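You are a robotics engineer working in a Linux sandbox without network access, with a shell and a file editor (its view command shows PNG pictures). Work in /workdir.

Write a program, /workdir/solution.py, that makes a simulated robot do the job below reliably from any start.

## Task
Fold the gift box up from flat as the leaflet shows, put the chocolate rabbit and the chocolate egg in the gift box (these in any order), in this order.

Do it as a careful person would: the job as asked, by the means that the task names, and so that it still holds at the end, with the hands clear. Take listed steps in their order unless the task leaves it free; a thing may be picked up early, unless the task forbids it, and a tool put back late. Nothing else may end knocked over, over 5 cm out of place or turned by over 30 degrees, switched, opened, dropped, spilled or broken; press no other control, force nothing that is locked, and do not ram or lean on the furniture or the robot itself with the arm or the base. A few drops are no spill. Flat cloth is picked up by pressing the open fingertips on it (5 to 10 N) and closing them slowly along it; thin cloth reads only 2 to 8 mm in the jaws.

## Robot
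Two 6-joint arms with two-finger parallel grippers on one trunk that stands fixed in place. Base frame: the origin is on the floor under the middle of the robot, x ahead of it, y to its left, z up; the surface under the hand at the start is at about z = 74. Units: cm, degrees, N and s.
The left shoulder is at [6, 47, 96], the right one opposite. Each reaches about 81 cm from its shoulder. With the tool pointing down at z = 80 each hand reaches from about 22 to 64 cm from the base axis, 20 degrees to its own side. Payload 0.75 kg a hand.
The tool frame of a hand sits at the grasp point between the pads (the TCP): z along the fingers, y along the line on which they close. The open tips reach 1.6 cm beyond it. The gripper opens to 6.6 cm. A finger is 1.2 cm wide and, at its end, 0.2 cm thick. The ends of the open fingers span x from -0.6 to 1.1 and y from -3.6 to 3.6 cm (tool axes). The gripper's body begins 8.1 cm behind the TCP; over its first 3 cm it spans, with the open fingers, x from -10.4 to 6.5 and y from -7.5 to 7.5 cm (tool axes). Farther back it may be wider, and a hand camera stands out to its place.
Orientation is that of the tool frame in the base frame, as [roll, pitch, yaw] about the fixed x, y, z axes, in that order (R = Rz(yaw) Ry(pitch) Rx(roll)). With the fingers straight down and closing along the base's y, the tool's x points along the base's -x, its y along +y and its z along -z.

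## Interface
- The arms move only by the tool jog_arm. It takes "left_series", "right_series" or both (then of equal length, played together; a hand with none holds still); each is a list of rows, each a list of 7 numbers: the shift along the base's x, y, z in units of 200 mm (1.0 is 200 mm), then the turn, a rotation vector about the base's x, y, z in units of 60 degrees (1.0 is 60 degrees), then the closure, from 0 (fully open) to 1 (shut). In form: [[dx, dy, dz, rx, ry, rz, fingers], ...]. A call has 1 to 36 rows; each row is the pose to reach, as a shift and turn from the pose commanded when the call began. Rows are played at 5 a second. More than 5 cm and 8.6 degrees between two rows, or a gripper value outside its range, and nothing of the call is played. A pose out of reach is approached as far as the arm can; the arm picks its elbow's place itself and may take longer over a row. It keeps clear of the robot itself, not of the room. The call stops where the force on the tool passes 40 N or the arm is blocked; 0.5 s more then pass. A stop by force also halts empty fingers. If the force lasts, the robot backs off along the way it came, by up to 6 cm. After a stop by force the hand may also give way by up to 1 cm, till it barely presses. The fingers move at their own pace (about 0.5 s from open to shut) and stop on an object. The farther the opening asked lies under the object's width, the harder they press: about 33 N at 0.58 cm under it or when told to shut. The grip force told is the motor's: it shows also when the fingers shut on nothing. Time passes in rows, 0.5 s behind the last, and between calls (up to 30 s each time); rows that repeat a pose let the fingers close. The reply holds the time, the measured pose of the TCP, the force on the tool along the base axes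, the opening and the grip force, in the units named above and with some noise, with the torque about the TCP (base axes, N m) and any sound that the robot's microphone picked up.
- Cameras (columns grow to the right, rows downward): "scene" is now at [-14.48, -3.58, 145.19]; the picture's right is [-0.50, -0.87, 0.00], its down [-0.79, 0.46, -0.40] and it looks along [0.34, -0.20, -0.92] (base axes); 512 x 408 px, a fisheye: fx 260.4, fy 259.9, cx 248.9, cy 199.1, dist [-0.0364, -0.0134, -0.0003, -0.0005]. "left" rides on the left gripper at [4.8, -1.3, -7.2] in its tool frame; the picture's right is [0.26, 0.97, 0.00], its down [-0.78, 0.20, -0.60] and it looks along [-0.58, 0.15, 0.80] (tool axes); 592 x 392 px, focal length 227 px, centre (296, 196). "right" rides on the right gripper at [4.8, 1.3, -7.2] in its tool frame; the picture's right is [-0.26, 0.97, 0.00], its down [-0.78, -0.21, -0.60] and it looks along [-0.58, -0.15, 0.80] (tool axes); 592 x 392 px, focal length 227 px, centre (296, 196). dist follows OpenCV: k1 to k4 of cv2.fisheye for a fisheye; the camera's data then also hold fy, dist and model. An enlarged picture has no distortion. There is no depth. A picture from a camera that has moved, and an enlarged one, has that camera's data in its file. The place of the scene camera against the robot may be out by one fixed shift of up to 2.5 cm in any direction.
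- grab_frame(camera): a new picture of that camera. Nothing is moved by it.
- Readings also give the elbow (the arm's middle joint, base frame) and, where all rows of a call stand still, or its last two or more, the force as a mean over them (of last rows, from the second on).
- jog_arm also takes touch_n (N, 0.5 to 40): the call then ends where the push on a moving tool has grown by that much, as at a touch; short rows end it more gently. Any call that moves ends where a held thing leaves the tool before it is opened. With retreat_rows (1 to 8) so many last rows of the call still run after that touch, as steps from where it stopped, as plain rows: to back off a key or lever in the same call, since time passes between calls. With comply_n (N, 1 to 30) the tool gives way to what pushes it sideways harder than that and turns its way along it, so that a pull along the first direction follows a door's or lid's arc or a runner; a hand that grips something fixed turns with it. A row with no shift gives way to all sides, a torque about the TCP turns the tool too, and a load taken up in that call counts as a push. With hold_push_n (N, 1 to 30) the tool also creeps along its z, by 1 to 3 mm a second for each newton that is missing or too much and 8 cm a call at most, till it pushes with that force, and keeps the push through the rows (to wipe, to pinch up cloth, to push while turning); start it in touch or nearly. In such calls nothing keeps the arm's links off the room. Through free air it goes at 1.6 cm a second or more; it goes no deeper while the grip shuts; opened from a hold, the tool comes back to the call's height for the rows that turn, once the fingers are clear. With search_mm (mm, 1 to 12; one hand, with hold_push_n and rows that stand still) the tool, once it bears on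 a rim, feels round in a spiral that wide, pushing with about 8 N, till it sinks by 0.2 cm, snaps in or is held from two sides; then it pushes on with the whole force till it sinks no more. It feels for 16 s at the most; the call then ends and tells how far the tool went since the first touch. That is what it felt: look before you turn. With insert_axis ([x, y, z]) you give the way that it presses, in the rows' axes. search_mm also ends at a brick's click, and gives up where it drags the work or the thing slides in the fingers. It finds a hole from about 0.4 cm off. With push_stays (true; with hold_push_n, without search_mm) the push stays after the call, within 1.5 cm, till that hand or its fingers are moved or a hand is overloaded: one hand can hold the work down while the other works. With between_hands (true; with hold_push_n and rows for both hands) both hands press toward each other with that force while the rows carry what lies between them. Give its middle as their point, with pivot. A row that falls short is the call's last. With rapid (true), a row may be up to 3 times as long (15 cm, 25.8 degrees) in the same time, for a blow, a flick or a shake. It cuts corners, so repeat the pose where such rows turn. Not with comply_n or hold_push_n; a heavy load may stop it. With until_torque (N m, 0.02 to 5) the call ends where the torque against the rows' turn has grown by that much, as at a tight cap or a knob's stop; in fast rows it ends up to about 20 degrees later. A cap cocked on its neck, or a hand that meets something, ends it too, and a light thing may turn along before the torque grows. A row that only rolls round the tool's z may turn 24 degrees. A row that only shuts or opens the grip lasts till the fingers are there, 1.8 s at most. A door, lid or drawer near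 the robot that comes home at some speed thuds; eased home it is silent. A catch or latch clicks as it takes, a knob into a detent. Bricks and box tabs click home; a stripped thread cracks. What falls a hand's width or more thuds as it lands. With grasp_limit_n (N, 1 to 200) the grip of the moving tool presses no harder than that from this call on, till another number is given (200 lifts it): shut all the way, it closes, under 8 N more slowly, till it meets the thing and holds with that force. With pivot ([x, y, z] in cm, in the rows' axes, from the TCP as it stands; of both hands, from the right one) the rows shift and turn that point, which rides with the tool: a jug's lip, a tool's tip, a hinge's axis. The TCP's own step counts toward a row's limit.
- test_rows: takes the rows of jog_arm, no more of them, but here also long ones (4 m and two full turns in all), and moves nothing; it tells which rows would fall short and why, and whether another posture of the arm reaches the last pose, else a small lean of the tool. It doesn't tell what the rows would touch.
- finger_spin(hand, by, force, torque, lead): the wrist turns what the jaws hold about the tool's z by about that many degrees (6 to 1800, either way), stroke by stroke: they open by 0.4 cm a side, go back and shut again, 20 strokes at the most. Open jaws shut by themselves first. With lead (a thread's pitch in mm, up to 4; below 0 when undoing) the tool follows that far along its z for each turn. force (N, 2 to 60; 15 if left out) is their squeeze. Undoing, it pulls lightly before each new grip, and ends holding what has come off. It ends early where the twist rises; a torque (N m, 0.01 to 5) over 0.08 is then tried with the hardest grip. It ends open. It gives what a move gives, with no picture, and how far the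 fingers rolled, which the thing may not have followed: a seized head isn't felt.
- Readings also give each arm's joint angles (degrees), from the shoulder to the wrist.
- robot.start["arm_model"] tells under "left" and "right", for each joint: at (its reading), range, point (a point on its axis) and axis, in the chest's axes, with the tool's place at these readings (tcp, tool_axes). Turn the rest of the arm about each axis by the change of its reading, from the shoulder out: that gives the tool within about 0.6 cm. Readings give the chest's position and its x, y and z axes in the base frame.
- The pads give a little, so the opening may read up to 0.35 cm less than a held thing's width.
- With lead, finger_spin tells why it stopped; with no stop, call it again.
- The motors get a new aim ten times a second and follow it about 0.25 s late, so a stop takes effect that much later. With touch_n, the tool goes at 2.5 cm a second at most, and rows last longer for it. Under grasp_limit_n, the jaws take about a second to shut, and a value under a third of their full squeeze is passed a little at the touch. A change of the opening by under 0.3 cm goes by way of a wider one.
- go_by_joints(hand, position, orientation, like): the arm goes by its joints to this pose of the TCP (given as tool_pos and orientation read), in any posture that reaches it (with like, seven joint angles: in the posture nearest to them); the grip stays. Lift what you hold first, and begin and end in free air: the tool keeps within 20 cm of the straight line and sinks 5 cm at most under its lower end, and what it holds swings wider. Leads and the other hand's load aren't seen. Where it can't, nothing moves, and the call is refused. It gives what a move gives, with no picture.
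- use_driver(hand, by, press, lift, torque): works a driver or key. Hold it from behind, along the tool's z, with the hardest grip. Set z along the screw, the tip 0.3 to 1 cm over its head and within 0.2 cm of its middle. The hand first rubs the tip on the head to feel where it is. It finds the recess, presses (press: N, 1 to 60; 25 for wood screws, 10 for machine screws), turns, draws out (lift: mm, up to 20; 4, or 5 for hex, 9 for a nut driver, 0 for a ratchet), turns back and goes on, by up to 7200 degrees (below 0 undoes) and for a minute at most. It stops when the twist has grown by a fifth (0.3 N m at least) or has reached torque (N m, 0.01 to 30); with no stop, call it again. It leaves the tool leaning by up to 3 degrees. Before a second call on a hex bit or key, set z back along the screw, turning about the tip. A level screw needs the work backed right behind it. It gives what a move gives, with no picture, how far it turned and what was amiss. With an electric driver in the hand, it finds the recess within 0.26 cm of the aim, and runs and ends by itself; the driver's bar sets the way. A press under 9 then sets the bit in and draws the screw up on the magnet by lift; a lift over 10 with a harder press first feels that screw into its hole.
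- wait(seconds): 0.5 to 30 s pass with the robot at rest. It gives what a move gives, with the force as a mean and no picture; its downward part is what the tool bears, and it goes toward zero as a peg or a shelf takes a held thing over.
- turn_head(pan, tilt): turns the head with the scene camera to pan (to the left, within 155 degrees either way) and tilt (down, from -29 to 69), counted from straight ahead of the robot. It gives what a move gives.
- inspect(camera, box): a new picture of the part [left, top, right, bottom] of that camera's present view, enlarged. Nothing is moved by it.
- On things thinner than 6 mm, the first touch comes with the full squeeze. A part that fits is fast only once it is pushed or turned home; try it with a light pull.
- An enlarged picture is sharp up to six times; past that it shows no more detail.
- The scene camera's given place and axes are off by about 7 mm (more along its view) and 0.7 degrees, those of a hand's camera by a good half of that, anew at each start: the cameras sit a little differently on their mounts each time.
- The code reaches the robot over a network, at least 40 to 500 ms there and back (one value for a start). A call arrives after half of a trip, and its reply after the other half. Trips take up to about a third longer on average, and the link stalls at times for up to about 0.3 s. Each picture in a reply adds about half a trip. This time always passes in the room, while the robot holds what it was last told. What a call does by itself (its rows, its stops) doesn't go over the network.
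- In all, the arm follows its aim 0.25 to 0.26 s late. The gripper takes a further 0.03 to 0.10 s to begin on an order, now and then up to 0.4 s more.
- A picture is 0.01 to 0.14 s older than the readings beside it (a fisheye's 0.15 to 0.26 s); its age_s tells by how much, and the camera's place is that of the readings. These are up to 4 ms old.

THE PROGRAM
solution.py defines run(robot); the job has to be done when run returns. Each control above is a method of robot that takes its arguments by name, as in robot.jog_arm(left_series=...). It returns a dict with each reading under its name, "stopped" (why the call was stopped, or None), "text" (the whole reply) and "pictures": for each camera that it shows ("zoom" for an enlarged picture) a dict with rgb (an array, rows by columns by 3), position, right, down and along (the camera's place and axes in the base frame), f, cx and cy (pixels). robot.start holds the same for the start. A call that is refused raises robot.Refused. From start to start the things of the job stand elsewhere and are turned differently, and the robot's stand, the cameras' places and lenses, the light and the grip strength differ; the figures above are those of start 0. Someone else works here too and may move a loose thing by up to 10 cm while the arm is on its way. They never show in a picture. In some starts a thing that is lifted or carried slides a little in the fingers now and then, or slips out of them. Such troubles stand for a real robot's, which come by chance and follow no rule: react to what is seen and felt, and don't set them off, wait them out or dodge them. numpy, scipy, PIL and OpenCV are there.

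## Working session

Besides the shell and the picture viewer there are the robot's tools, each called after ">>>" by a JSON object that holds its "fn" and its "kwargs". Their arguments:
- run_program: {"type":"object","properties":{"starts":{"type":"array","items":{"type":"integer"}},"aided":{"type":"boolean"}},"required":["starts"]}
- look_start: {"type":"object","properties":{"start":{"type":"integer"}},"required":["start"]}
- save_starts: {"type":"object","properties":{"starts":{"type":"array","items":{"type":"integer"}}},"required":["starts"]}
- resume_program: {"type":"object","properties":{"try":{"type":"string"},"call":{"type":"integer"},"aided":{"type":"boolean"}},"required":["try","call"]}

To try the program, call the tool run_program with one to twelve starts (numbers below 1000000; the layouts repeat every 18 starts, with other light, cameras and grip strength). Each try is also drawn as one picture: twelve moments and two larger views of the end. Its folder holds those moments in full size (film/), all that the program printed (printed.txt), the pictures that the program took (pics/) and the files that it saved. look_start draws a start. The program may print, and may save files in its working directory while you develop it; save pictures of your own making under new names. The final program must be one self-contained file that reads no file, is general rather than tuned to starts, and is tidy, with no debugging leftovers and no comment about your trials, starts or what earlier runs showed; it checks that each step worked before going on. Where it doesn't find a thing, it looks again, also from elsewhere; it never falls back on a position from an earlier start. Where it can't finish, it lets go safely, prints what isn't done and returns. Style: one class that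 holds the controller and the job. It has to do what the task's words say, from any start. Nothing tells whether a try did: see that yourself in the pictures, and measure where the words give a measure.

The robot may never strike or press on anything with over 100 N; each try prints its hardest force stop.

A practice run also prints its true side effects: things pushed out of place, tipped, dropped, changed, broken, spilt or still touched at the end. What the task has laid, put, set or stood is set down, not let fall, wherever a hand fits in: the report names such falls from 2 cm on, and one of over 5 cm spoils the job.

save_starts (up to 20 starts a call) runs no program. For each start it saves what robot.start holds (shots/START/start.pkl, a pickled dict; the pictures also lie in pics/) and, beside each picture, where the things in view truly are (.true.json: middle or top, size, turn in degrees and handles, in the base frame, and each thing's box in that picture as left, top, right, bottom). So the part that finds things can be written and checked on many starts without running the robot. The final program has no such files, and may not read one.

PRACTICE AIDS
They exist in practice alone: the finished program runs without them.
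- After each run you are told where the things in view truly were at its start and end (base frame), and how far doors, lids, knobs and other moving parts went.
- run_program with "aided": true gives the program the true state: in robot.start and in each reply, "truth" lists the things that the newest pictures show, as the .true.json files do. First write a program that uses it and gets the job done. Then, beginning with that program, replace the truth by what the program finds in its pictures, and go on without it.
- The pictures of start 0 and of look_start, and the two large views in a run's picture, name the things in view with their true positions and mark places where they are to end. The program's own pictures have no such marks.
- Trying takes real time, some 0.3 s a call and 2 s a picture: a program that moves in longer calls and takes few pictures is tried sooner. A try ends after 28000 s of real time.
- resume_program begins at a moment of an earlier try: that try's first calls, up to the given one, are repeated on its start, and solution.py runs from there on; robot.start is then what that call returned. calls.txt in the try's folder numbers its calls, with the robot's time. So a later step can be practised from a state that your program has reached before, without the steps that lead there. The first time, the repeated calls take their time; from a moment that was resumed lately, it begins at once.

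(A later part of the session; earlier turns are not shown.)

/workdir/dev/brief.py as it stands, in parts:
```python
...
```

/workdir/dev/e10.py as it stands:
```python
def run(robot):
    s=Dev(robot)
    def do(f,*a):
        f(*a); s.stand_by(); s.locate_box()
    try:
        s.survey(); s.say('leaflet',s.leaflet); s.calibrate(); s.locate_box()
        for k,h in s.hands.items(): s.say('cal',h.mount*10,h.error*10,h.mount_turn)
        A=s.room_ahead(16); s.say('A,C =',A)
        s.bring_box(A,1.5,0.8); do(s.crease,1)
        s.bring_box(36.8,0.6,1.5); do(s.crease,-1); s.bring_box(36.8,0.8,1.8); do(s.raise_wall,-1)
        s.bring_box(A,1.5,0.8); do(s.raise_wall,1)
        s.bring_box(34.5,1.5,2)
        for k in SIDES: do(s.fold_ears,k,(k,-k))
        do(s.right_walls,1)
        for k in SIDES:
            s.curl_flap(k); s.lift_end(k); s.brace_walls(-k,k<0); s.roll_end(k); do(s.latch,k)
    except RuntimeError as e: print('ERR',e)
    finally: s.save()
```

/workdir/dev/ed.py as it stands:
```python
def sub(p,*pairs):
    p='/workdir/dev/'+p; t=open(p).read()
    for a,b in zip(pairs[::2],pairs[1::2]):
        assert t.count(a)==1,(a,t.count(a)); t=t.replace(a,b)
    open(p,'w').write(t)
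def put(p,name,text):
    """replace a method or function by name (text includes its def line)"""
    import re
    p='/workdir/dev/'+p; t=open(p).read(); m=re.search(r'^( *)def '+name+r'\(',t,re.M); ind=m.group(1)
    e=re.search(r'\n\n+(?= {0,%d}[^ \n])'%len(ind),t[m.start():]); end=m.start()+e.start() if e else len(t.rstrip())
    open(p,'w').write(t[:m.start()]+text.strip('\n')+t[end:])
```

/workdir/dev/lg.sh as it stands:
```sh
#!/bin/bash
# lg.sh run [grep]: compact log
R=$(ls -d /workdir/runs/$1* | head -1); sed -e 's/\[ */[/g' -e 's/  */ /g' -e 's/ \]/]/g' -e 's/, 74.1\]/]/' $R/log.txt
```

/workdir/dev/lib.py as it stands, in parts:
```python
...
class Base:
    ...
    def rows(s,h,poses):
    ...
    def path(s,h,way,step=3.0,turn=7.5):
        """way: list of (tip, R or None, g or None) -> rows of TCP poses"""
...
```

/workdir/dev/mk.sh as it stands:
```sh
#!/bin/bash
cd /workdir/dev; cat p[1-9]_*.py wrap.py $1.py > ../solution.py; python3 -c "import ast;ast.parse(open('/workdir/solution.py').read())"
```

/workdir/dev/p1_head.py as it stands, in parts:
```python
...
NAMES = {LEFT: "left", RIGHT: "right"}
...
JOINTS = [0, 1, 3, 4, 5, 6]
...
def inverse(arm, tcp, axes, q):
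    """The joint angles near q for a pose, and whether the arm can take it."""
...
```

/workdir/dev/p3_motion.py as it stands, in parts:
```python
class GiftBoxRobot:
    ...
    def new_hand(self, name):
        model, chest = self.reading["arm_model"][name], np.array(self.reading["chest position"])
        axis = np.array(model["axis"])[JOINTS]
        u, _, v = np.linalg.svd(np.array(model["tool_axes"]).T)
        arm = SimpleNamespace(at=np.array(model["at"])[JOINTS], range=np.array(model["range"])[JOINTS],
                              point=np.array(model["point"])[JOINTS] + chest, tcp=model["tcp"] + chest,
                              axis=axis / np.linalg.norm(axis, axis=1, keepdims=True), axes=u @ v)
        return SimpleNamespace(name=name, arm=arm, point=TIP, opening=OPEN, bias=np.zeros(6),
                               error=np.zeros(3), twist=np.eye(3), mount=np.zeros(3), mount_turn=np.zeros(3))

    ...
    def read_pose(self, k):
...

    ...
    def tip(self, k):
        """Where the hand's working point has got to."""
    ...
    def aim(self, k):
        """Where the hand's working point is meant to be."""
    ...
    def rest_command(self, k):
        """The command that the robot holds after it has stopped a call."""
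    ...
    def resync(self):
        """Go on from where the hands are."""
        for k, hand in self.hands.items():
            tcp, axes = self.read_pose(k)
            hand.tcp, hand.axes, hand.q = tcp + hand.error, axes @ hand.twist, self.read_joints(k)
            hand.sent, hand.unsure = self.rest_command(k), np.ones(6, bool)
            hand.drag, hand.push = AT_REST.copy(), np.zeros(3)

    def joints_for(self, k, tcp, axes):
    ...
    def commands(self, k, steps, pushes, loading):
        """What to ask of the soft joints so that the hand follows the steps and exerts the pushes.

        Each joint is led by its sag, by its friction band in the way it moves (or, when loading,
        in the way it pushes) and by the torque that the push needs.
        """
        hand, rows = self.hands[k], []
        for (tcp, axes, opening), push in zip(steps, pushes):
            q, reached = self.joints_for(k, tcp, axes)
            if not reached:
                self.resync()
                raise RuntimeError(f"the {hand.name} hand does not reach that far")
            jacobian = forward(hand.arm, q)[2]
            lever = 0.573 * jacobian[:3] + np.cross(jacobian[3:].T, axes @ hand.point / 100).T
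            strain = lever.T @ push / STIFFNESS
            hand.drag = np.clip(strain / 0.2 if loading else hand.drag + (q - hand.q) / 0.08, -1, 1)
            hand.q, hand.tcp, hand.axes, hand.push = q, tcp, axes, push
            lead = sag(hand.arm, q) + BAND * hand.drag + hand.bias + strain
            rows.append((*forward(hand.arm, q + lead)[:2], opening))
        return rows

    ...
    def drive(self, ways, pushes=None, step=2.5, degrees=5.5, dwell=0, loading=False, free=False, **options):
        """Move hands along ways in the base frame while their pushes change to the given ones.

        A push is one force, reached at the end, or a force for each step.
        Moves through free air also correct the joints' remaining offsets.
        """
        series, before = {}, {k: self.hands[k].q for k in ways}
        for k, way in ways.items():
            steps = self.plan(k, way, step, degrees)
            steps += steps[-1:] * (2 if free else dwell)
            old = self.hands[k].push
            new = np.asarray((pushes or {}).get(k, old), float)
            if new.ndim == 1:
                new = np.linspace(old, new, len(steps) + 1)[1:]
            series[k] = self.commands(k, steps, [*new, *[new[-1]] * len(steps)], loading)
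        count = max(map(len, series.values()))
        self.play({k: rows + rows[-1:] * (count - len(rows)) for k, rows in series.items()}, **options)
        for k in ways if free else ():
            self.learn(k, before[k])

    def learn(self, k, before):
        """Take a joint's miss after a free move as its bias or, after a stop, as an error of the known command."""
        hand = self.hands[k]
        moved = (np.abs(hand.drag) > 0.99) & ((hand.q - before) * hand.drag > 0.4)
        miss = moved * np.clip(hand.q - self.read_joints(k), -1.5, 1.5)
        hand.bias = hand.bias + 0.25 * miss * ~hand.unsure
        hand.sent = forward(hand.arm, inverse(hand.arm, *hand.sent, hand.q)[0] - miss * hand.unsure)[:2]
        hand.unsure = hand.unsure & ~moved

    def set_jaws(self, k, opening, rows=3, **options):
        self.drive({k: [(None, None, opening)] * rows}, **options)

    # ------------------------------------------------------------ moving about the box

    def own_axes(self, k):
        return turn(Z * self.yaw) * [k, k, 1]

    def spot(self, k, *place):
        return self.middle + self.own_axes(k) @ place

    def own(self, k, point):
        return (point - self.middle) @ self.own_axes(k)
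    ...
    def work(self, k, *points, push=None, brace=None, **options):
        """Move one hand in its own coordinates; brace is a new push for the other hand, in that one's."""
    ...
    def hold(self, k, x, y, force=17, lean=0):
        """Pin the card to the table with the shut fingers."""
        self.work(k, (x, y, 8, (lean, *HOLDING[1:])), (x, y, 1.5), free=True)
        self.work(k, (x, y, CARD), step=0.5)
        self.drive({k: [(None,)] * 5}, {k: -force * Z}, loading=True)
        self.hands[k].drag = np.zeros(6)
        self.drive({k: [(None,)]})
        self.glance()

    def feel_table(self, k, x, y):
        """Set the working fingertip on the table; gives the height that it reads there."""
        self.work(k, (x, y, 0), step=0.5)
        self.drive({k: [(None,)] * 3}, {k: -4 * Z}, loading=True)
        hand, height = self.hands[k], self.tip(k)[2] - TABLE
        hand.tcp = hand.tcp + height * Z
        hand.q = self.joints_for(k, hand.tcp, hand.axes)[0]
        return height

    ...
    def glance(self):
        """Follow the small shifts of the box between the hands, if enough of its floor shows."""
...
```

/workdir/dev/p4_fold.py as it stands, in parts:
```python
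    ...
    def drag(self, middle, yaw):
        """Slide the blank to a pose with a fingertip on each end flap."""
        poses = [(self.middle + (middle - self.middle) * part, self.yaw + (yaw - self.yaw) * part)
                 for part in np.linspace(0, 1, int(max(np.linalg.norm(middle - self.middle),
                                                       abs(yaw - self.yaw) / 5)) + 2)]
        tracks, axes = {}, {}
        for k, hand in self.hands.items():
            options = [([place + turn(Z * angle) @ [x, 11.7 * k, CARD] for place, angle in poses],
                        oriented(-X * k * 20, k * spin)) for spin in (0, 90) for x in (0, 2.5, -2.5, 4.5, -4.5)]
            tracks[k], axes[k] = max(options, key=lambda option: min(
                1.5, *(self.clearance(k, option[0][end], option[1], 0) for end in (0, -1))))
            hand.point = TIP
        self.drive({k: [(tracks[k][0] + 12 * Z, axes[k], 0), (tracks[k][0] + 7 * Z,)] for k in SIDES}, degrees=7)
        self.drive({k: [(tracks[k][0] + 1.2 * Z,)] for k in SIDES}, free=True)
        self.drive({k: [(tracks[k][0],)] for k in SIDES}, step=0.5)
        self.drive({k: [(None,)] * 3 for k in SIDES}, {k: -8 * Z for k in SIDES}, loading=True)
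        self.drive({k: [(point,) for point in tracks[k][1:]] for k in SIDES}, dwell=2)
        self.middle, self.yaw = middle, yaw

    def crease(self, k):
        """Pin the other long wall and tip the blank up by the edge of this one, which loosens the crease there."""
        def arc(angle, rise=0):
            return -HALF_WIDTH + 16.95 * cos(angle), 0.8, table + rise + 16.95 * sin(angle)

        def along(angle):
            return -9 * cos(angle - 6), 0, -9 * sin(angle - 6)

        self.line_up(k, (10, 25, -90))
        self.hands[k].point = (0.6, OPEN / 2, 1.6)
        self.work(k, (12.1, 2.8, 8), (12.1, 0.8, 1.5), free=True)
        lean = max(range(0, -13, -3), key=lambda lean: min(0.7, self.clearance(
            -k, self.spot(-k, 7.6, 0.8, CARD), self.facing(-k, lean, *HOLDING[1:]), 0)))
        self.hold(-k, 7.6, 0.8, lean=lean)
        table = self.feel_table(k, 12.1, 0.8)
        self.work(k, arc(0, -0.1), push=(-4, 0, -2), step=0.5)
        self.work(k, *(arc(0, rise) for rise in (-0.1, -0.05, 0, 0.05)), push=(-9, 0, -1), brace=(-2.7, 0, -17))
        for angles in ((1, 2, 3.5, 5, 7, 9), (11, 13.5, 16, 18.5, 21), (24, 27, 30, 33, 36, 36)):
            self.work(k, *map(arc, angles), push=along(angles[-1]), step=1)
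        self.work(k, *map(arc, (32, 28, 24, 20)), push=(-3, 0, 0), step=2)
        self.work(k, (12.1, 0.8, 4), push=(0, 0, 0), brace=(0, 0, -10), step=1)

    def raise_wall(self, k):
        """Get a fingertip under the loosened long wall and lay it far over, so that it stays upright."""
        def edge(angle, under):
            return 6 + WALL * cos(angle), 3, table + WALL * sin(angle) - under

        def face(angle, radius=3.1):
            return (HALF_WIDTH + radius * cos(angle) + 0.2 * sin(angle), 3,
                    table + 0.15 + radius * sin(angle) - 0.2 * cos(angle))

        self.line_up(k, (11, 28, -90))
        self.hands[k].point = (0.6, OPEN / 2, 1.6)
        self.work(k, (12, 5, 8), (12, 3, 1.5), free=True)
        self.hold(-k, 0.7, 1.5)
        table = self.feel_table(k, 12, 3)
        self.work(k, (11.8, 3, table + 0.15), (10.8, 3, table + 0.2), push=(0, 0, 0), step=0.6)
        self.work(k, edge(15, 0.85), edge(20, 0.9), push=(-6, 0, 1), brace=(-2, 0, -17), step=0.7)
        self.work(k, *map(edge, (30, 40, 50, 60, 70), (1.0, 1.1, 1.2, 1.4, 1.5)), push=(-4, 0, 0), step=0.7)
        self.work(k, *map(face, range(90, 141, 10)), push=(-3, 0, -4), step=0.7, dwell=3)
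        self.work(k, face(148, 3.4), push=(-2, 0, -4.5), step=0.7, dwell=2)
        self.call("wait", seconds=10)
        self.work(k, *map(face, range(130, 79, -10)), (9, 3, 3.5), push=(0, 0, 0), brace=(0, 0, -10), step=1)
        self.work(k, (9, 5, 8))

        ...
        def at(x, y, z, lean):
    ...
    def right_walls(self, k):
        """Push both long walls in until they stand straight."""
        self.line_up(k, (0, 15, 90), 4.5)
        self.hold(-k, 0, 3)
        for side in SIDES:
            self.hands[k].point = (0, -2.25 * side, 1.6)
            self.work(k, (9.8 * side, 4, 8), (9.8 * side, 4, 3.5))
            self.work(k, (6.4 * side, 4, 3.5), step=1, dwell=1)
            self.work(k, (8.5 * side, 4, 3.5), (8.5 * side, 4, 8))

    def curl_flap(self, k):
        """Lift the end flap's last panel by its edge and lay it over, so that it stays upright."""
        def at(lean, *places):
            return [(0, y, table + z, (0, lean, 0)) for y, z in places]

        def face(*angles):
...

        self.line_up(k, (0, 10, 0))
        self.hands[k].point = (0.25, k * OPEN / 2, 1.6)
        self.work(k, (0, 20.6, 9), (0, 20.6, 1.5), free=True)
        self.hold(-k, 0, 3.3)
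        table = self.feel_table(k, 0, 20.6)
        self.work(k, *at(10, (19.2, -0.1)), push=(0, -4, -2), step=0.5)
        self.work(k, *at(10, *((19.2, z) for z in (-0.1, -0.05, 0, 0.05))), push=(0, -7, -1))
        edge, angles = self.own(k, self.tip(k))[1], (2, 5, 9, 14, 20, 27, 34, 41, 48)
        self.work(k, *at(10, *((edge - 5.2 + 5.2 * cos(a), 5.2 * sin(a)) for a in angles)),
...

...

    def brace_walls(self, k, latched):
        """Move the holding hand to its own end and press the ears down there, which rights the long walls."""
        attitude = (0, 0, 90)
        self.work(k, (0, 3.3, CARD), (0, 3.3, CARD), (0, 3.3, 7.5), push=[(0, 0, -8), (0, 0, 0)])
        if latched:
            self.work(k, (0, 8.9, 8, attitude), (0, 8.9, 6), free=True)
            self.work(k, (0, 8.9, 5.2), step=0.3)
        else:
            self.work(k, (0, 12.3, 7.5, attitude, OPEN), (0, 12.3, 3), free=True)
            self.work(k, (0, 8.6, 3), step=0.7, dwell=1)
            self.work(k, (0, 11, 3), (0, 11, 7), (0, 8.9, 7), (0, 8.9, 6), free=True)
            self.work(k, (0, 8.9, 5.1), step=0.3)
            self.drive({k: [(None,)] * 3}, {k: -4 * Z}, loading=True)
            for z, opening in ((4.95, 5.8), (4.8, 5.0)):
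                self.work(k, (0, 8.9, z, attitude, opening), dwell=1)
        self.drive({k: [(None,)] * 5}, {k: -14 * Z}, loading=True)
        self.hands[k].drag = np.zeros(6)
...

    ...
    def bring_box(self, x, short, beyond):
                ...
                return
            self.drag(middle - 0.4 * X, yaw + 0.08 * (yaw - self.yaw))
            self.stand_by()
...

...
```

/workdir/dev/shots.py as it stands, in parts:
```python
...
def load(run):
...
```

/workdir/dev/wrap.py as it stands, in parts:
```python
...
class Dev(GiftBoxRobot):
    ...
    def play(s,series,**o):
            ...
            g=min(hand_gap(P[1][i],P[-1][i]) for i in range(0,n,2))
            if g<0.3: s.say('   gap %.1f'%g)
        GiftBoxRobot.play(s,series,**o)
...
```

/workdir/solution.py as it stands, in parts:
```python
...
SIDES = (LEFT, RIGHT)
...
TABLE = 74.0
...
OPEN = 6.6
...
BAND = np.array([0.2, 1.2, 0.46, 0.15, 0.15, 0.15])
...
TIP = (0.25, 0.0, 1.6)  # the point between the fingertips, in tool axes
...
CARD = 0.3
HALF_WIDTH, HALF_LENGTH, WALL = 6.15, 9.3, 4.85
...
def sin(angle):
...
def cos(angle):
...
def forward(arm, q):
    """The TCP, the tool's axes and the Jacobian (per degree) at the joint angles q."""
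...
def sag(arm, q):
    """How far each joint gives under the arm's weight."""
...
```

>>> {"fn": "run_program", "kwargs": {"starts": [3,8,17], "aided": true}}

```text
start 3: the program ran to its end; ended at 478 s after 255 calls; force stops 1, the hardest at 40 N; side effects: none; picture: runs/070_start3/film.png
truly, at the start (base frame, cm): gift box middle [45.9, 3.8, 74.1], turned -70.0 degrees; chocolate rabbit middle [54.0, 38.2, 77.9], turned -67.0 degrees; gift box inside top [46.2, 3.9, 74.3], turned -70.0 degrees; chocolate egg middle [36.2, -21.5, 75.5], turned -137.0 degrees; gift box left inner wall middle [39.9, 19.9, 74.1], turned to 0.0 degrees (shut 90.0, open 0.0); gift box left wall top middle [40.9, 17.4, 74.1], turned to 0.0 degrees (shut 90.0, open 0.0); gift box left outer wall middle [41.8, 14.8, 74.1], turned to 0.0 degrees (shut 90.0, open 0.0); gift box left front ear middle [33.9, 11.8, 74.1], turned to 0.0 degrees (shut 90.0, open 0.0); gift box left back ear middle [49.7, 17.7, 74.1], turned to 0.0 degrees (shut 90.0, open 0.0); gift box front wall middle [37.8, 0.8, 74.1], turned to 0.0 degrees (shut 90.0, open 0.0); gift box right front ear middle [42.0, -10.1, 74.1], turned to 0.0 degrees (shut 90.0, open 0.0); gift box back wall middle [53.9, 6.8, 74.1], turned to 0.0 degrees (shut 90.0, open 0.0); gift box right outer wall middle [49.9, -7.2, 74.1], turned to 0.0 degrees (shut 90.0, open 0.0); gift box right wall top middle [50.9, -9.8, 74.1], turned to 0.0 degrees (shut 90.0, open 0.0); gift box right inner wall middle [51.8, -12.3, 74.1], turned to 0.0 degrees (shut 90.0, open 0.0)
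truly, at the end (base frame, cm): gift box middle [35.2, 4.6, 74.1], turned -88.0 degrees; chocolate rabbit middle [54.0, 38.2, 77.9], turned -67.0 degrees; gift box inside top [35.6, 4.7, 74.3], turned -88.0 degrees; chocolate egg middle [36.2, -21.5, 75.5], turned -137.0 degrees; gift box left inner wall middle [34.7, 18.5, 78.7], turned to 1.5 degrees (shut 90.0, open 0.0); gift box left outer wall middle [34.8, 16.3, 74.9], turned to 17.8 degrees (shut 90.0, open 0.0); gift box right outer wall middle [35.6, -7.1, 74.2], turned to 0.5 degrees (shut 90.0, open 0.0); gift box right back ear middle [39.4, -4.0, 76.9], turned to 93.8 degrees (shut 90.0, open 0.0); gift box right front ear middle [31.5, -4.6, 76.9], turned to 86.9 degrees (shut 90.0, open 0.0); gift box left back ear middle [38.8, 13.8, 76.9], turned to 89.3 degrees (shut 90.0, open 0.0); gift box right wall top middle [35.6, -9.8, 74.2], turned to 0.4 degrees (shut 90.0, open 0.0); gift box left front ear middle [30.9, 13.4, 76.9], turned to 92.0 degrees (shut 90.0, open 0.0); gift box right inner wall middle [35.7, -12.5, 74.2], turned to -0.0 degrees (shut 90.0, open 0.0); gift box back wall middle [41.7, 4.9, 76.5], turned to 79.6 degrees (shut 90.0, open 0.0); gift box front wall middle [28.5, 4.4, 76.5], turned to 78.3 degrees (shut 90.0, open 0.0); leaflet middle [69.5, -6.0, 87.3], turned -98.0 degrees
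truly, parts that move: gift box left inner wall turns from 90 (shut) to 0 (open) degrees: 0 at the start, 0 to 15 on the way, 1.5 at the end; gift box left wall top turns from 90 (shut) to 0 (open) degrees: 0 at the start, 0 to 146.5 on the way, 72.1 at the end; gift box left outer wall turns from 90 (shut) to 0 (open) degrees: 0 at the start, -0.1 to 41.9 on the way, 17.8 at the end; gift box left front ear turns from 90 (shut) to 0 (open) degrees: 0 at the start, -0.4 to 166.1 on the way, 92 at the end; gift box left back ear turns from 90 (shut) to 0 (open) degrees: 0 at the start, -1.2 to 162.4 on the way, 89.3 at the end; gift box front wall turns from 90 (shut) to 0 (open) degrees: 0 at the start, 0 to 133.2 on the way, 78.3 at the end; gift box right front ear turns from 90 (shut) to 0 (open) degrees: 0 at the start, -0.3 to 157.1 on the way, 86.9 at the end; gift box back wall turns from 90 (shut) to 0 (open) degrees: 0 at the start, 0 to 134.8 on the way, 79.6 at the end
ERR stopped in row 4 (left hand): the force on the tool passed its limit at 40 N (the readings are from after the stop); the commanded pose is now the measured one

start 8: the program ran to its end; ended at 95 s after 63 calls; force stops 0; side effects: none; picture: runs/070_start8/film.png
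truly, at the start (base frame, cm): gift box middle [36.4, -4.1, 74.1], turned 53.0 degrees; chocolate rabbit middle [59.9, 17.3, 77.9], turned -30.0 degrees; gift box inside top [36.1, -3.9, 74.3], turned 53.0 degrees; chocolate egg middle [49.3, -38.0, 75.5], turned -99.0 degrees; boxwood ball middle [39.5, 83.0, 78.6], turned -90.0 degrees; boxwood ball middle [44.7, 83.0, 78.6], turned -90.0 degrees; wooden egg middle [30.3, 80.0, 76.4], turned -90.0 degrees; boxwood ball middle [49.9, 83.0, 78.6], turned -90.0 degrees; gift box left front ear middle [36.1, -18.5, 74.1], turned to 0.0 degrees (shut 90.0, open 0.0); wooden carrot middle [39.5, 89.0, 78.5], turned -90.0 degrees; wooden egg middle [30.3, 87.0, 76.4], turned -90.0 degrees; gift box left outer wall middle [29.3, -13.5, 74.1], turned to 0.0 degrees (shut 90.0, open 0.0); wooden carrot middle [44.7, 89.0, 78.5], turned -90.0 degrees; gift box left wall top middle [27.7, -15.7, 74.1], turned to 0.0 degrees (shut 90.0, open 0.0); boxwood ball middle [55.1, 83.0, 78.6], turned -90.0 degrees; gift box left inner wall middle [26.1, -17.8, 74.1], turned to 0.0 degrees (shut 90.0, open 0.0)
truly, at the end (base frame, cm): gift box middle [35.3, 4.0, 74.2], turned 85.0 degrees; chocolate rabbit middle [59.9, 17.3, 77.9], turned -30.0 degrees; gift box inside top [34.9, 4.0, 74.3], turned 85.0 degrees; chocolate egg middle [49.3, -38.0, 75.5], turned -99.0 degrees; gift box right inner wall middle [36.8, 21.1, 74.2], turned to 0.0 degrees (shut 90.0, open 0.0); gift box left inner wall middle [33.9, -13.1, 74.2], turned to -0.0 degrees (shut 90.0, open 0.0); gift box right wall top middle [36.5, 18.4, 74.2], turned to 0.2 degrees (shut 90.0, open 0.0); gift box left wall top middle [34.1, -10.4, 74.2], turned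 to 0.9 degrees (shut 90.0, open 0.0); gift box right outer wall middle [36.3, 15.7, 74.2], turned to 0.0 degrees (shut 90.0, open 0.0); gift box left outer wall middle [34.4, -7.7, 74.2], turned to -0.0 degrees (shut 90.0, open 0.0); gift box left front ear middle [42.8, -8.3, 74.2], turned to 0.1 degrees (shut 90.0, open 0.0); gift box right front ear middle [44.7, 14.9, 74.2], turned to 0.0 degrees (shut 90.0, open 0.0); gift box right back ear middle [27.9, 16.3, 74.2], turned to 0.0 degrees (shut 90.0, open 0.0); gift box left back ear middle [26.0, -6.9, 74.2], turned to 0.1 degrees (shut 90.0, open 0.0); gift box front wall middle [43.9, 3.3, 74.2], turned to 0.1 degrees (shut 90.0, open 0.0); gift box back wall middle [26.8, 4.7, 74.2], turned to 0.2 degrees (shut 90.0, open 0.0)
truly, parts that move: gift box left front ear turns from 90 (shut) to 0 (open) degrees: 0 at the start, 0 to 0.1 on the way, 0.1 at the end; gift box left outer wall turns from 90 (shut) to 0 (open) degrees: 0 at the start, -0.1 to 0 on the way, -0 at the end; gift box left wall top turns from 90 (shut) to 0 (open) degrees: 0 at the start, 0 to 0.9 on the way, 0.9 at the end; gift box left inner wall turns from 90 (shut) to 0 (open) degrees: 0 at the start, 0 to 0 on the way, -0 at the end; gift box front wall turns from 90 (shut) to 0 (open) degrees: 0 at the start, 0 to 0.1 on the way, 0.1 at the end; gift box right back ear turns from 90 (shut) to 0 (open) degrees: 0 at the start, 0 to 0 on the way, 0 at the end; gift box left back ear turns from 90 (shut) to 0 (open) degrees: 0 at the start, 0 to 0.1 on the way, 0.1 at the end; gift box right inner wall turns from 90 (shut) to 0 (open) degrees: 0 at the start, 0 to 0 on the way, 0 at the end
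ERR the blank does not slide into place

start 17: the program ran to its end; ended at 399 s after 213 calls; force stops 1, the hardest at 40 N; side effects: favour is still touched; picture: runs/070_start17/film.png
truly, at the start (base frame, cm): gift box middle [36.3, 0.4, 74.1], turned -71.0 degrees; chocolate rabbit middle [39.2, 32.3, 77.9], turned 11.0 degrees; gift box inside top [36.7, 0.5, 74.3], turned -71.0 degrees; chocolate egg middle [33.7, -41.1, 75.5], turned 172.0 degrees; gift box right inner wall middle [42.0, -15.8, 74.1], turned to 0.0 degrees (shut 90.0, open 0.0); gift box right wall top middle [41.1, -13.3, 74.1], turned to 0.0 degrees (shut 90.0, open 0.0); gift box right front ear middle [32.2, -13.4, 74.1], turned to 0.0 degrees (shut 90.0, open 0.0); gift box right outer wall middle [40.2, -10.7, 74.1], turned to 0.0 degrees (shut 90.0, open 0.0); leaflet middle [60.9, -16.0, 87.3], turned -88.0 degrees; gift box left wall top middle [31.5, 14.1, 74.1], turned to 0.0 degrees (shut 90.0, open 0.0); gift box left outer wall middle [32.4, 11.5, 74.1], turned to 0.0 degrees (shut 90.0, open 0.0); gift box left inner wall middle [30.6, 16.6, 74.1], turned to 0.0 degrees (shut 90.0, open 0.0); gift box right back ear middle [48.1, -7.9, 74.1], turned to 0.0 degrees (shut 90.0, open 0.0); gift box left back ear middle [40.4, 14.2, 74.1], turned to 0.0 degrees (shut 90.0, open 0.0); gift box left front ear middle [24.5, 8.6, 74.1], turned to 0.0 degrees (shut 90.0, open 0.0); gift box front wall middle [28.2, -2.4, 74.1], turned to 0.0 degrees (shut 90.0, open 0.0)
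truly, at the end (base frame, cm): gift box middle [35.1, 4.8, 74.1], turned -87.0 degrees; chocolate rabbit middle [39.2, 32.3, 77.9], turned 11.0 degrees; gift box inside top [35.5, 4.8, 74.3], turned -87.0 degrees; chocolate egg middle [33.7, -41.1, 75.5], turned 172.0 degrees; gift box left inner wall middle [34.2, 21.9, 74.2], turned to 0.1 degrees (shut 90.0, open 0.0); gift box left wall top middle [34.3, 19.3, 74.2], turned to 0.5 degrees (shut 90.0, open 0.0); gift box right front ear middle [32.0, -4.4, 76.7], turned to 90.7 degrees (shut 90.0, open 0.0); gift box left outer wall middle [34.5, 16.5, 74.2], turned to 0.0 degrees (shut 90.0, open 0.0); gift box right back ear middle [39.7, -4.8, 76.8], turned to 71.9 degrees (shut 90.0, open 0.0); gift box front wall middle [28.8, 4.4, 76.6], turned to 84.9 degrees (shut 90.0, open 0.0); gift box right outer wall middle [35.8, -6.9, 74.2], turned to 0.1 degrees (shut 90.0, open 0.0); gift box back wall middle [41.7, 5.2, 76.5], turned to 80.9 degrees (shut 90.0, open 0.0); gift box left back ear middle [38.5, 14.7, 76.8], turned to 74.1 degrees (shut 90.0, open 0.0); gift box left front ear middle [31.0, 13.5, 76.7], turned to 91.1 degrees (shut 90.0, open 0.0); gift box right wall top middle [36.0, -9.7, 74.2], turned to 0.5 degrees (shut 90.0, open 0.0); gift box right inner wall middle [36.1, -12.3, 74.2], turned to -0.0 degrees (shut 90.0, open 0.0)
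truly, parts that move: gift box right inner wall turns from 90 (shut) to 0 (open) degrees: 0 at the start, 0 to 0 on the way, -0 at the end; gift box right wall top turns from 90 (shut) to 0 (open) degrees: 0 at the start, 0 to 0.6 on the way, 0.5 at the end; gift box right front ear turns from 90 (shut) to 0 (open) degrees: 0 at the start, -17.8 to 164.1 on the way, 90.7 at the end; gift box right outer wall turns from 90 (shut) to 0 (open) degrees: 0 at the start, -0.1 to 3.3 on the way, 0.1 at the end; gift box left wall top turns from 90 (shut) to 0 (open) degrees: 0 at the start, 0 to 0.6 on the way, 0.5 at the end; gift box left outer wall turns from 90 (shut) to 0 (open) degrees: 0 at the start, -0.1 to 2.2 on the way, 0 at the end; gift box left inner wall turns from 90 (shut) to 0 (open) degrees: 0 at the start, 0 to 0.1 on the way, 0.1 at the end; gift box right back ear turns from 90 (shut) to 0 (open) degrees: 0 at the start, -3.1 to 164.4 on the way, 71.9 at the end
ERR stopped in row 3 (left hand): the force on the tool passed its limit at 40 N (the readings are from after the stop); the commanded pose is now the measured one
```

```bash
cd /workdir; python3 dev/brief.py 070 | grep -v "^drag" | cut -c1-250
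```

```text
## 070_start17
survey() #0 egg=[33.7, -41.1, 75.5]172,0 e[1. -0.5] 0.3
calibrate() #7 e[-0. -0.2] 0.3 cal [-3.5 3.2 1.2] [1.1 -1.6 -1.2] [-0.5 0.4 2. ] cal [7.4 -1.6 -3.6] [-1.1 1.6 5.7] [-0.2 -0. 5.7] A,C = 34.5
crease(1,) #35 BW=5>1 FW=34>9 LOW=2 ROW=2 e[-0. -0.2] -0.3
crease(-1,) #64 BW=31>9 FW=23>14 LOW=2 ROW=2 e[-0.1 -0.2] 0.5
raise_wall(-1,) #84 FW=140>85 LFE=-2>-6 RFE=-2>-6 e[-0. -0.2] -0.2 gap 0.0
raise_wall(1,) #114 BW=136>81 LBE=-1 RBE=-1 e[-0.1 -0.2] 0.3
fold_ears(1, (1, -1)) #135 LBE=161>74 BW=76>67 LFE=165>91 FW=76 e[0. -0.2] 0.3
fold_ears(-1, (-1, 1)) #161 BW=76>65 RBE=164>72 RFE=164>91 FW=84>78 e[-0. -0.2] 0.3
right_walls(1,) #187 BW=89>81 FW=86 e[-0.1 -0.2] 0.4
curl_flap(1,) #203 STOP row 3 (left hand): the force on the tool passed its limit at 40 N (the readings are from after ERR curl_flap row 3 (left hand): the force on the tool passed its limit at 40 N (the readings are f
## 070_start3
survey() #0 egg=[36.2, -21.5, 75.5]-137,0 e[0.8 0.9] 1.3
calibrate() #8 e[-0.2 0.2] 1.4 cal [-6.9 -1.1 6.6] [2. 1.3 3.1] [0.4 0.5 -3.3] cal [-2.4 1.9 3.8] [-2. -1.3 -5.6] [1.1 -0.1 -0.7] A,C = 34.5
crease(1,) #45 BW=5>1 FW=34>10 LOW=2 ROW=2 e[-0.1 0.1] 1.4
crease(-1,) #74 BW=32>10 FW=25>14 LOW=2 e[-0.1 0. ] 1.5
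raise_wall(-1,) #94 FW=130>79 e[-0.2 0.1] 1.0 gap -0.3 gap 0.1
raise_wall(1,) #124 BW=134>80 e[-0.2 0.1] 1.3
fold_ears(1, (1, -1)) #145 LBE=162>74 BW=77>68 LFE=166>92 FW=73 e[-0.2 0. ] 1.3
fold_ears(-1, (-1, 1)) #171 BW=81>74 RBE=169>74 FW=84>71 RFE=156>87 e[-0.2 0.1] 1.3
right_walls(1,) #197 BW=89>80 FW=86>79 e[-0.2 0. ] 1.3
curl_flap(1,) #213 LIW=15>4 LOW=8>0 LWT=143>87 LBE=90
lift_end(1,) #235 LWT=82>72 LIW=1 LOW=42>18
brace_walls(-1, False) #241 LFE=94 RBE=94 RFE=96>87
roll_end(1,) #252 LFE=92 STOP row 4 (left hand): the force on the tool passed its limit at 40 N (the readings are from after ERR roll_end row 4 (left hand): the force on the tool passed its limit at 40 N (the readings are fr
## 070_start8
survey() #0 egg=[49.3, -38.0, 75.5]-99,0 e[-1.7 0.8] 0.1
calibrate() #8 e[0. -0.1] 0.1 cal [-3.1 -5. 4.8] [-0.7 1.8 -4.1] [-0.5 -0.4 2.6] cal [-7. 0.6 2.7] [0.7 -1.8 -3. ] [0.6 -0.6 0.3] A,C = 34.5
```

```bash
cd /workdir && dev/lg.sh 070_start8 | grep -E "box=|look" | sed 's/ w0.0//g' | cut -c1-150 | tail -9; echo; dev/lg.sh 070_start17 | sed -n '/== curl/,$p' | cut -c1-130; echo;  dev/lg.sh 070_start3 | sed -n '/== curl/,$p' | awk 'NR<14||NR>27' | cut -c1-130; dev/lg.sh 070_start3 | grep glance | cut -c1-60 | head -8 | tr '\n' ' '
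```

```text
#26 look [34.7 -3.3] -36.9 scale 1.000 err [-1.7 0.8] 0.1 
#27 look [36.4 -4.2] -36.9 scale 1.000 err [0. -0.1] 0.1 
#32 l[-14.5 14.2 0.1] e[-0.2 0.1 -0.2] F16 r[-0.8 4.5 0.2] e[-0. 0.7 -0.1] F22 box=[36.1, 3.4]80,0
#36 look [36.2 3.4] -10.1 scale 1.001 err [0. -0.1] -0.1 
#41 l[-4.5 12.2 0.1] e[-0.1 0.5 -0.2] F17 r[0. 11.8 0.2] e[0.1 0.5 -0.1] F23 box=[35.7, 3.7]82,0
#45 look [35.8 3.8] -7.4 scale 1.001 err [0. -0.1] -0.4 
#54 look [35.6 3.8] -6.4 scale 1.001 err [0. -0.1] -0.4 
#59 l[-2.8 12.2 0.1] e[0.2 0.6 -0.2] F16 r[0.1 12. 0.2] e[-0. 0.4 -0.1] F21 box=[35.3, 4.0]85,0
#63 look [35.4 3.9] -4.8 scale 1.001 err [0.1 -0.1] 0.2 

== curl_flap(1,) #203
#204 l[-0.1 15.2 10.9] e[-0.1 0.2 -0.1] F13 w6.6 r[-0. 10.9 11.] e[-0. -0.1 0.] F18 w0.0
#205 l[-0.3 21. 1.3] e[-0.3 0.4 -0.2] F8 w6.6
#206 r[0.2 3.4 1.4] e[0.2 0.1 -0.1] F8 w0.0
#207 r[0. 3.1 0.6] e[0. -0.2 0.3] F17 w0.0
#208 r[0. 3.1 0.6] e[0. -0.2 0.3] F25 w0.0
#209 r[0. 3.1 0.6] e[0. -0.2 0.3] F17 w0.0
#210 glance [0.1 0.1] err [-0. -0.2]
#211 l[-0.4 21. -0.] e[-0.4 0.4 -0.] F11 w6.6
#212 l[-0.4 21. -0.] e[-0.4 0.4 -0.] F17 w6.6
 STOP stopped in row 3 (left hand): the force on the tool passed its limit at 40 N (the readings are from after the stop); the com
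#213 l[-0.3 20.6 -0.] e[0. 0. 0.] F13 w6.6
ERR curl_flap stopped in row 3 (left hand): the force on the tool passed its limit at 40 N (the readings are from after the stop);

== curl_flap(1,) #213
#214 l[0.1 15.4 11.] e[0.1 0.4 0.] F13 w6.5 r[-0.6 10.6 11.3] e[-0.6 -0.4 0.3] F15 w0.0
#215 l[0.1 21. 1.3] e[0.1 0.4 -0.2] F5 w6.5
#216 r[-0.3 3. 1.8] e[-0.3 -0.3 0.3] F5 w0.0
#217 r[-0.4 2.9 0.5] e[-0.4 -0.4 0.2] F8 w0.0
#218 r[-0.4 3. 0.3] e[-0.4 -0.3 -0.] F20 w0.0
#219 r[-0.4 3. 0.3] e[-0.4 -0.3 0.] F14 w0.0
#220 glance [0.1 -0.] err [-0.1 0.1]
#221 l[-0. 21.1 0.4] e[-0. 0.5 0.4] F23 w6.6
#222 l[0. 21.1 0.4] e[0. 0.5 0.4] F28 w6.6
#223 l[0.1 19.4 0.4] e[0.1 0.2 0.1] F23 w6.6
#224 l[0.2 19.3 0.5] e[0.2 0.1 0.] F14 w6.6
#225 l[0.2 17.5 4.6] e[0.2 -0. 0.4] F10 w6.6 LIW=15 LOW=7 LWT=29
#240 l[0.3 13.4 4.4] e[0.3 0.1 0.3] F21 w0.2 LOW=27 LWT=72
#241 l[0.2 13.5 4.5] e[0.2 0.2 0.4] F14 w5.3 LOW=18
== brace_walls(-1, False) #241
#242 r[-0.6 2.8 7.8] e[-0.6 -0.5 0.3] F9 w0.0
#243 r[-0.3 11.9 3.3] e[-0.3 -0.4 0.3] F6 w6.6
#244 r[-0.3 8.1 3.3] e[-0.3 -0.5 0.3] F19 w6.6 box=[35.2, 4.7]-88,0 LFE=94 RBE=97 RFE=96
#245 r[-0.1 8.6 6.] e[-0.1 -0.3 0.] F6 w6.6 RBE=94 RFE=87
#246 r[-0.2 8.5 5.3] e[-0.2 -0.4 0.2] F6 w6.6
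#247 r[-0. 8.7 4.7] e[-0. -0.2 -0.4] F6 w6.6
#248 r[0.1 8.9 4.2] e[0.1 0. -0.7] F13 w5.7
#249 r[0.1 8.8 4.2] e[0.1 -0.1 -0.6] F6 w5.0
#250 r[0.6 9.5 2.6] e[0.6 0.6 -2.2] F13 w5.0
#251 r[0.6 9.5 2.7] e[0.6 0.6 -2.1] F8 w5.0
#252 glance [-0.2 1.3] err [-0.2 0.]
== roll_end(1,) #252
#253 l[-0.3 13.2 3.8] e[-0.3 0. -0.2] F6 w6.6 LFE=92
#254 l[-0.4 12.9 2.5] e[-0.4 0. -0.] F17 w6.6
 STOP stopped in row 4 (left hand): the force on the tool passed its limit at 40 N (the readings are from after the stop); the com
#255 l[0. 12. 2.5] e[0. 0. 0.] F4 w6.5
ERR roll_end stopped in row 4 (left hand): the force on the tool passed its limit at 40 N (the readings are from after the stop); 
#52 glance [-0. -0.1] err [-0.1 0.] #81 glance none err [-0.4 0.3] #101 glance none err [-0.6 0.5] #131 glance [-0. -0.] err [-0.2 0.] #151 glance [-0. -0.1] err [-0.1 0.1] #177 glance [0.2 -0.3] err [-0.2 0.1] #203 glance [0. -0.] err [-0.1 0.1] #220 glance [0.1 -0.] err [-0.1 0.1] 
```

```bash
cd /workdir && cat > /tmp/b.py <<'E'
import sys,pickle,glob; sys.path.insert(0,'dev')
exec(open('dev/p1_head.py').read())
np.set_printoptions(precision=2,suppress=True,linewidth=200)
for r,k in (('069_start3',1),('070_start3',1),('070_start3',-1)):
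    ST=pickle.load(open(glob.glob('runs/'+r+'*')[0]+'/states.pkl','rb')); last=None; c=0; print(r,k)
    for n,b in ST.items():
        d=pickle.loads(b); h=d['hands'][k]; R=d['reading']; nm=NAMES[k]
        key=(h.bias.tobytes(),getattr(h,'unsure',np.zeros(1)).tobytes())
        if key==last: continue
        last=key; c+=1
        ax=Rotation.from_euler('xyz',R[nm+'_orientation'],degrees=True).as_matrix()
        q=inverse(h.arm,np.array(R[nm+'_tool_pos']),ax,np.array(R[nm+'_joint angles'])[JOINTS])[0]
        if c<4 or c%3==0: print(n,'miss',h.q-q,'drag',h.drag.round(0),'bias',h.bias)
E
python3 /tmp/b.py
```

```text
069_start3 1
0 miss [0. 0. 0. 0. 0. 0.] drag [0. 0. 0. 0. 0. 0.] bias [0. 0. 0. 0. 0. 0.]
9 miss [-0.07  0.26  0.19  0.13 -0.39 -0.55] drag [ 1.  1.  1.  1. -1. -1.] bias [-0.02  0.07  0.    0.03 -0.1   0.  ]
11 miss [-0.14 -0.06  0.13  0.1  -0.15 -0.24] drag [ 1.  1.  1.  1. -1. -1.] bias [-0.02  0.05  0.    0.03 -0.1  -0.06]
38 miss [-0.11 -0.17 -0.11 -0.17  0.02  0.14] drag [ 1.  1.  1.  1. -1. -1.] bias [-0.02 -0.04 -0.03  0.   -0.12 -0.09]
88 miss [-0.13 -0.05  0.    0.52  0.08 -0.38] drag [ 1.  1.  1.  1. -1. -1.] bias [-0.1   0.12 -0.2   0.13 -0.1  -0.09]
142 miss [ 0.15 -0.15  0.05 -0.04  0.17 -0.14] drag [-1.  1.  1.  1. -1. -1.] bias [-0.02  0.11 -0.28 -0.01  0.01 -0.08]
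203 miss [ 0.26 -0.33  0.15 -0.65  0.18  0.76] drag [-1.  1.  1.  1. -1. -1.] bias [-0.01 -0.05 -0.15  0.15 -0.07 -0.13]
070_start3 1
0 miss [0. 0. 0. 0. 0. 0.] drag [0. 0. 0. 0. 0. 0.] bias [0. 0. 0. 0. 0. 0.]
9 miss [-0.07  0.13  0.36  0.31 -0.59 -0.48] drag [ 1.  1.  1.  1. -1. -1.] bias [0. 0. 0. 0. 0. 0.]
11 miss [ 0.1  -0.43  0.69 -0.5  -0.47 -0.09] drag [ 1.  1.  1.  1. -1. -1.] bias [ 0.   -0.11  0.    0.    0.    0.  ]
38 miss [ 0.09 -0.64 -0.   -0.81 -0.43  0.53] drag [ 1.  1.  1.  1. -1. -1.] bias [ 0.   -0.38 -0.   -0.32 -0.29  0.11]
77 miss [ 0.17  0.82 -1.42 -1.08  1.66  1.09] drag [ 1.  1.  1.  1. -1. -1.] bias [ 0.03 -0.13 -0.06 -0.38 -0.33  0.13]
126 miss [-0.25  0.36 -0.51  1.43  0.22 -0.83] drag [ 1.  1. -1.  1. -1. -1.] bias [-0.03 -0.13 -0.19 -0.73 -0.13  0.22]
173 miss [-0.03 -0.01 -0.69 -1.11  0.72  1.53] drag [ 1.  1.  1.  1. -1. -1.] bias [ 0.04 -0.16 -0.37 -1.48  0.56  0.32]
254 miss [ 0.09 -0.13  0.13  1.64 -0.91 -1.14] drag [ 1.  1. -1.  1. -1. -1.] bias [ 0.21 -0.35 -0.25 -0.84  0.11  0.2 ]
070_start3 -1
0 miss [0. 0. 0. 0. 0. 0.] drag [0. 0. 0. 0. 0. 0.] bias [0. 0. 0. 0. 0. 0.]
18 miss [-0.1   0.36 -0.4  -0.08 -0.04  0.04] drag [ 1.  1.  1.  1. -1. -1.] bias [0. 0. 0. 0. 0. 0.]
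20 miss [-0.05  0.32 -1.44  0.04  1.09  0.27] drag [ 1.  1.  1.  1. -1. -1.] bias [0.   0.08 0.   0.   0.   0.  ]
38 miss [ 0.03 -0.5   0.17 -0.11  0.61  0.01] drag [ 1.  1.  1.  1. -1. -1.] bias [ 0.   -0.14  0.04 -0.05  0.35 -0.04]
76 miss [ 0.68  0.16 -0.41 -3.07  0.68  3.26] drag [ 1.  1. -1.  1. -1.  1.] bias [ 0.19 -0.23 -0.09 -0.09  0.3   0.39]
127 miss [-0.22 -0.33  1.13  1.24 -1.14 -1.43] drag [ 1.  1.  1.  1. -1. -1.] bias [ 0.28 -0.34  0.1   0.1  -0.1   0.05]
186 miss [-0.15 -0.07  0.32  1.48 -0.36 -1.52] drag [ 1.  1.  1.  1. -1. -1.] bias [ 0.1  -0.34  0.18  0.81 -0.52 -0.3 ]
243 miss [-0.   -0.19  1.02 -0.01 -0.19 -0.25] drag [-1.  1.  1. -1. -1.  1.] bias [ 0.07 -0.49  0.44  0.81 -0.83 -0.3 ]
```

```bash
cd /workdir && python3 - <<'E'
import sys,re; sys.path.insert(0,'/workdir/dev')
from ed import *
f='p3_motion.py'
t=open('dev/'+f).read(); a=t.index("        for k in ways if free else ():"); b=t.index("    def set_jaws")
t=t[:a]+'''        for k in ways if free else ():
            hand = self.hands[k]
            hand.trim = hand.trim + hand.gain * np.clip(self.aim(k) - self.tip(k), -1.2, 1.2)
            hand.gain = 0.5

    def touch(self, sides, surface=None):
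        """Let the fingertips bear lightly on what is under them; a known surface corrects the hands' heights."""
        self.drive({k: [(None,)] * 3 for k in sides}, {k: -5 * Z for k in sides}, loading=True)
        for k in sides:
            hand, (tcp, axes) = self.hands[k], self.read_pose(k)
            if surface is not None:
                ends = [[TIP[0] + x, y * (hand.opening / 2 + 0.2), TIP[2]] for x in (-0.6, 0.6) for y in (-1, 1)]
                lowest = (tcp + hand.error + ends @ (axes @ hand.twist).T)[:, 2].min()
                hand.error = hand.error + Z * np.clip(TABLE + surface - lowest, -0.6, 0.6)
            hand.tcp = np.r_[hand.tcp[:2], tcp[2] + hand.error[2]]
            hand.q = self.joints_for(k, hand.tcp, hand.axes)[0]

    def bear_down(self, k, force):
        """Press with a force, and leave the joints in the middle of their friction so that they keep it."""
        self.drive({k: [(None,)] * 4}, {k: -force * Z}, loading=True)
        self.hands[k].drag = np.zeros(6)
        self.drive({k: [(None,)]})

'''+t[b:]
open('dev/'+f,'w').write(t)
sub(f,"opening=OPEN, bias=np.zeros(6),\n                               error=np.zeros(3), twist","opening=OPEN,\n                               error=np.zeros(3), twist",
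"hand.sent, hand.unsure = self.rest_command(k), np.ones(6, bool)\n            hand.drag","hand.sent, hand.trim, hand.gain = self.rest_command(k), np.zeros(3), 1\n            hand.drag",
"                    hand.sent, hand.unsure = self.rest_command(k), np.ones(6, bool)\n","                    hand.sent, hand.gain = (self.rest_command(k)[0] + hand.trim, self.rest_command(k)[1]), 1\n",
"""            lead = sag(hand.arm, q) + BAND * hand.drag + hand.bias + strain
            rows.append((*forward(hand.arm, q + lead)[:2], opening))""","""            tcp, axes, _ = forward(hand.arm, q + sag(hand.arm, q) + BAND * hand.drag + strain)
            rows.append((tcp + hand.trim, axes, opening))""",
"series, before = {}, {k: self.hands[k].q for k in ways}","series = {}",
"Moves through free air also correct the joints' remaining offsets.","A move through free air also trims away what the hand still misses by.",
"""        self.work(k, (x, y, CARD), step=0.5)
        self.drive({k: [(None,)] * 5}, {k: -force * Z}, loading=True)
        self.hands[k].drag = np.zeros(6)
        self.drive({k: [(None,)]})
""","""        self.work(k, (x, y, CARD + 0.15), step=0.5)
        self.touch([k], CARD)
        self.bear_down(k, force)
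""")
put(f,'feel_table','''
    def feel_table(self, k, x, y):
        """Set the working fingertip on the table; gives the height at which it just clears it."""
        self.work(k, (x, y, 0.05), step=0.5)
        self.touch([k], 0)
        return self.aim(k)[2] - TABLE + 0.05
''')
f='p4_fold.py'
sub(f,"""        self.drive({k: [(None,)] * 3 for k in SIDES}, {k: -8 * Z for k in SIDES}, loading=True)
        self.drive({k: [(point,) for point in tracks[k][1:]] for k in SIDES}, dwell=2)
""","""        self.touch(SIDES, CARD)
        self.drive({k: [(None,)] * 2 for k in SIDES}, {k: -11 * Z for k in SIDES}, loading=True)
        self.drive({k: [(np.r_[point[:2], self.aim(k)[2]],) for point in tracks[k][1:]] for k in SIDES}, dwell=2)
""",
"(12.1, 2.8, 8), (12.1, 0.8, 1.5), free=True)","(12.1, 2.8, 8), (11.9, 0.8, 1.5), free=True)",
"""        table = self.feel_table(k, 12.1, 0.8)
        self.work(k, arc(0, -0.1), push=(-4, 0, -2), step=0.5)
        self.work(k, *(arc(0, rise) for rise in (-0.1, -0.05, 0, 0.05)), push=(-9, 0, -1), brace=(-2.7, 0, -17))
""","""        table = self.feel_table(k, 11.8, 0.8)
        self.work(k, arc(0), push=[(-1, 0, 0), (-2, 0, 0), (-4, 0, -1)], step=0.35)
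        self.work(k, *[arc(0)] * 4, push=(-9, 0, -1), brace=(-2.7, 0, -17))
""",
"def arc(angle, rise=0):\n            return -HALF_WIDTH + 16.95 * cos(angle), 0.8, table + rise + 16.95","def arc(angle):\n            return -HALF_WIDTH + 16.95 * cos(angle), 0.8, table + 16.95",
"            return 6 + WALL * cos(angle), 3, table + WALL * sin(angle) - under","            return 6 + WALL * cos(angle), 3, WALL * sin(angle) - under",
"                    table + 0.15 + radius * sin(angle)","                    0.15 + radius * sin(angle)",
"self.work(k, (11.8, 3, table + 0.15), (10.8, 3, table + 0.2), push=(0, 0, 0), step=0.6)","self.work(k, (11.8, 3, table + 0.05), (10.8, 3, table + 0.05), push=[(0, 0, 0)], step=0.6)",
"(0, 20.6, 9), (0, 20.6, 1.5), free=True)","(0, 20.3, 9), (0, 20.3, 1.5), free=True)",
"""        table = self.feel_table(k, 0, 20.6)
        self.work(k, *at(10, (19.2, -0.1)), push=(0, -4, -2), step=0.5)
        self.work(k, *at(10, *((19.2, z) for z in (-0.1, -0.05, 0, 0.05))), push=(0, -7, -1))
""","""        table = self.feel_table(k, 0, 20.2)
        self.work(k, *at(10, (19.2, 0)), push=[(0, -1, 0), (0, -2, 0), (0, -4, -1)], step=0.35)
        self.work(k, *at(10, *[(19.2, 0)] * 4), push=(0, -7, -1))
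""",
'''            self.work(k, (8.5 * side, 4, 3.5), (8.5 * side, 4, 8))
''','''            self.work(k, (8.5 * side, 4, 3.5), (8.5 * side, 4, 8))
        self.hands[k].point = TIP
        self.work(k, (0, 12.3, 7.5, (0, 10, 90), OPEN), (0, 12.3, 3), free=True)
        self.work(k, (0, 9.0, 3), step=0.7, dwell=1)
        self.work(k, (0, 11.5, 3), (0, 11.5, 8))
''','"""Push both long walls in until they stand straight."""','"""Push both long walls in, and then the ears of this end, until they stand straight."""',
"self.drag(middle - 0.4 * X, yaw + 0.08 * (yaw - self.yaw))","self.drag(middle - 0.2 * X, yaw + 0.05 * (yaw - self.yaw))")
put(f,'brace_walls','''
    def brace_walls(self, k, latched):
        """Move the holding hand to its own end and press the ears down there, which rights the long walls."""
        attitude = (0, 0, 90)
        self.work(k, (0, 3.3, CARD), (0, 3.3, CARD), (0, 3.3, 7.5), push=[(0, 0, -8), (0, 0, 0)])
        self.work(k, (0, 8.9, 9, attitude, 0 if latched else OPEN), (0, 8.9, 7.5), free=True)
        self.glance()
        self.work(k, (0, 8.9, 6.2), free=True)
        self.work(k, (0, 8.9, 5.2), step=0.3)
        self.touch([k])
        x, y, z = self.own(k, self.aim(k))
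        for sink, opening in () if latched else ((0.2, 5.8), (0.4, 5.0)):
            self.work(k, (x, y, z - sink, attitude, opening), dwell=1)
        self.bear_down(k, 14)
        self.glance()
''')
sub('wrap.py',"if g<0.3:","if g<-0.1:")
sub('e10.py',"do(s.right_walls,1)","do(s.right_walls,-1)")
E
dev/mk.sh e10
```

```text
(no output)
```

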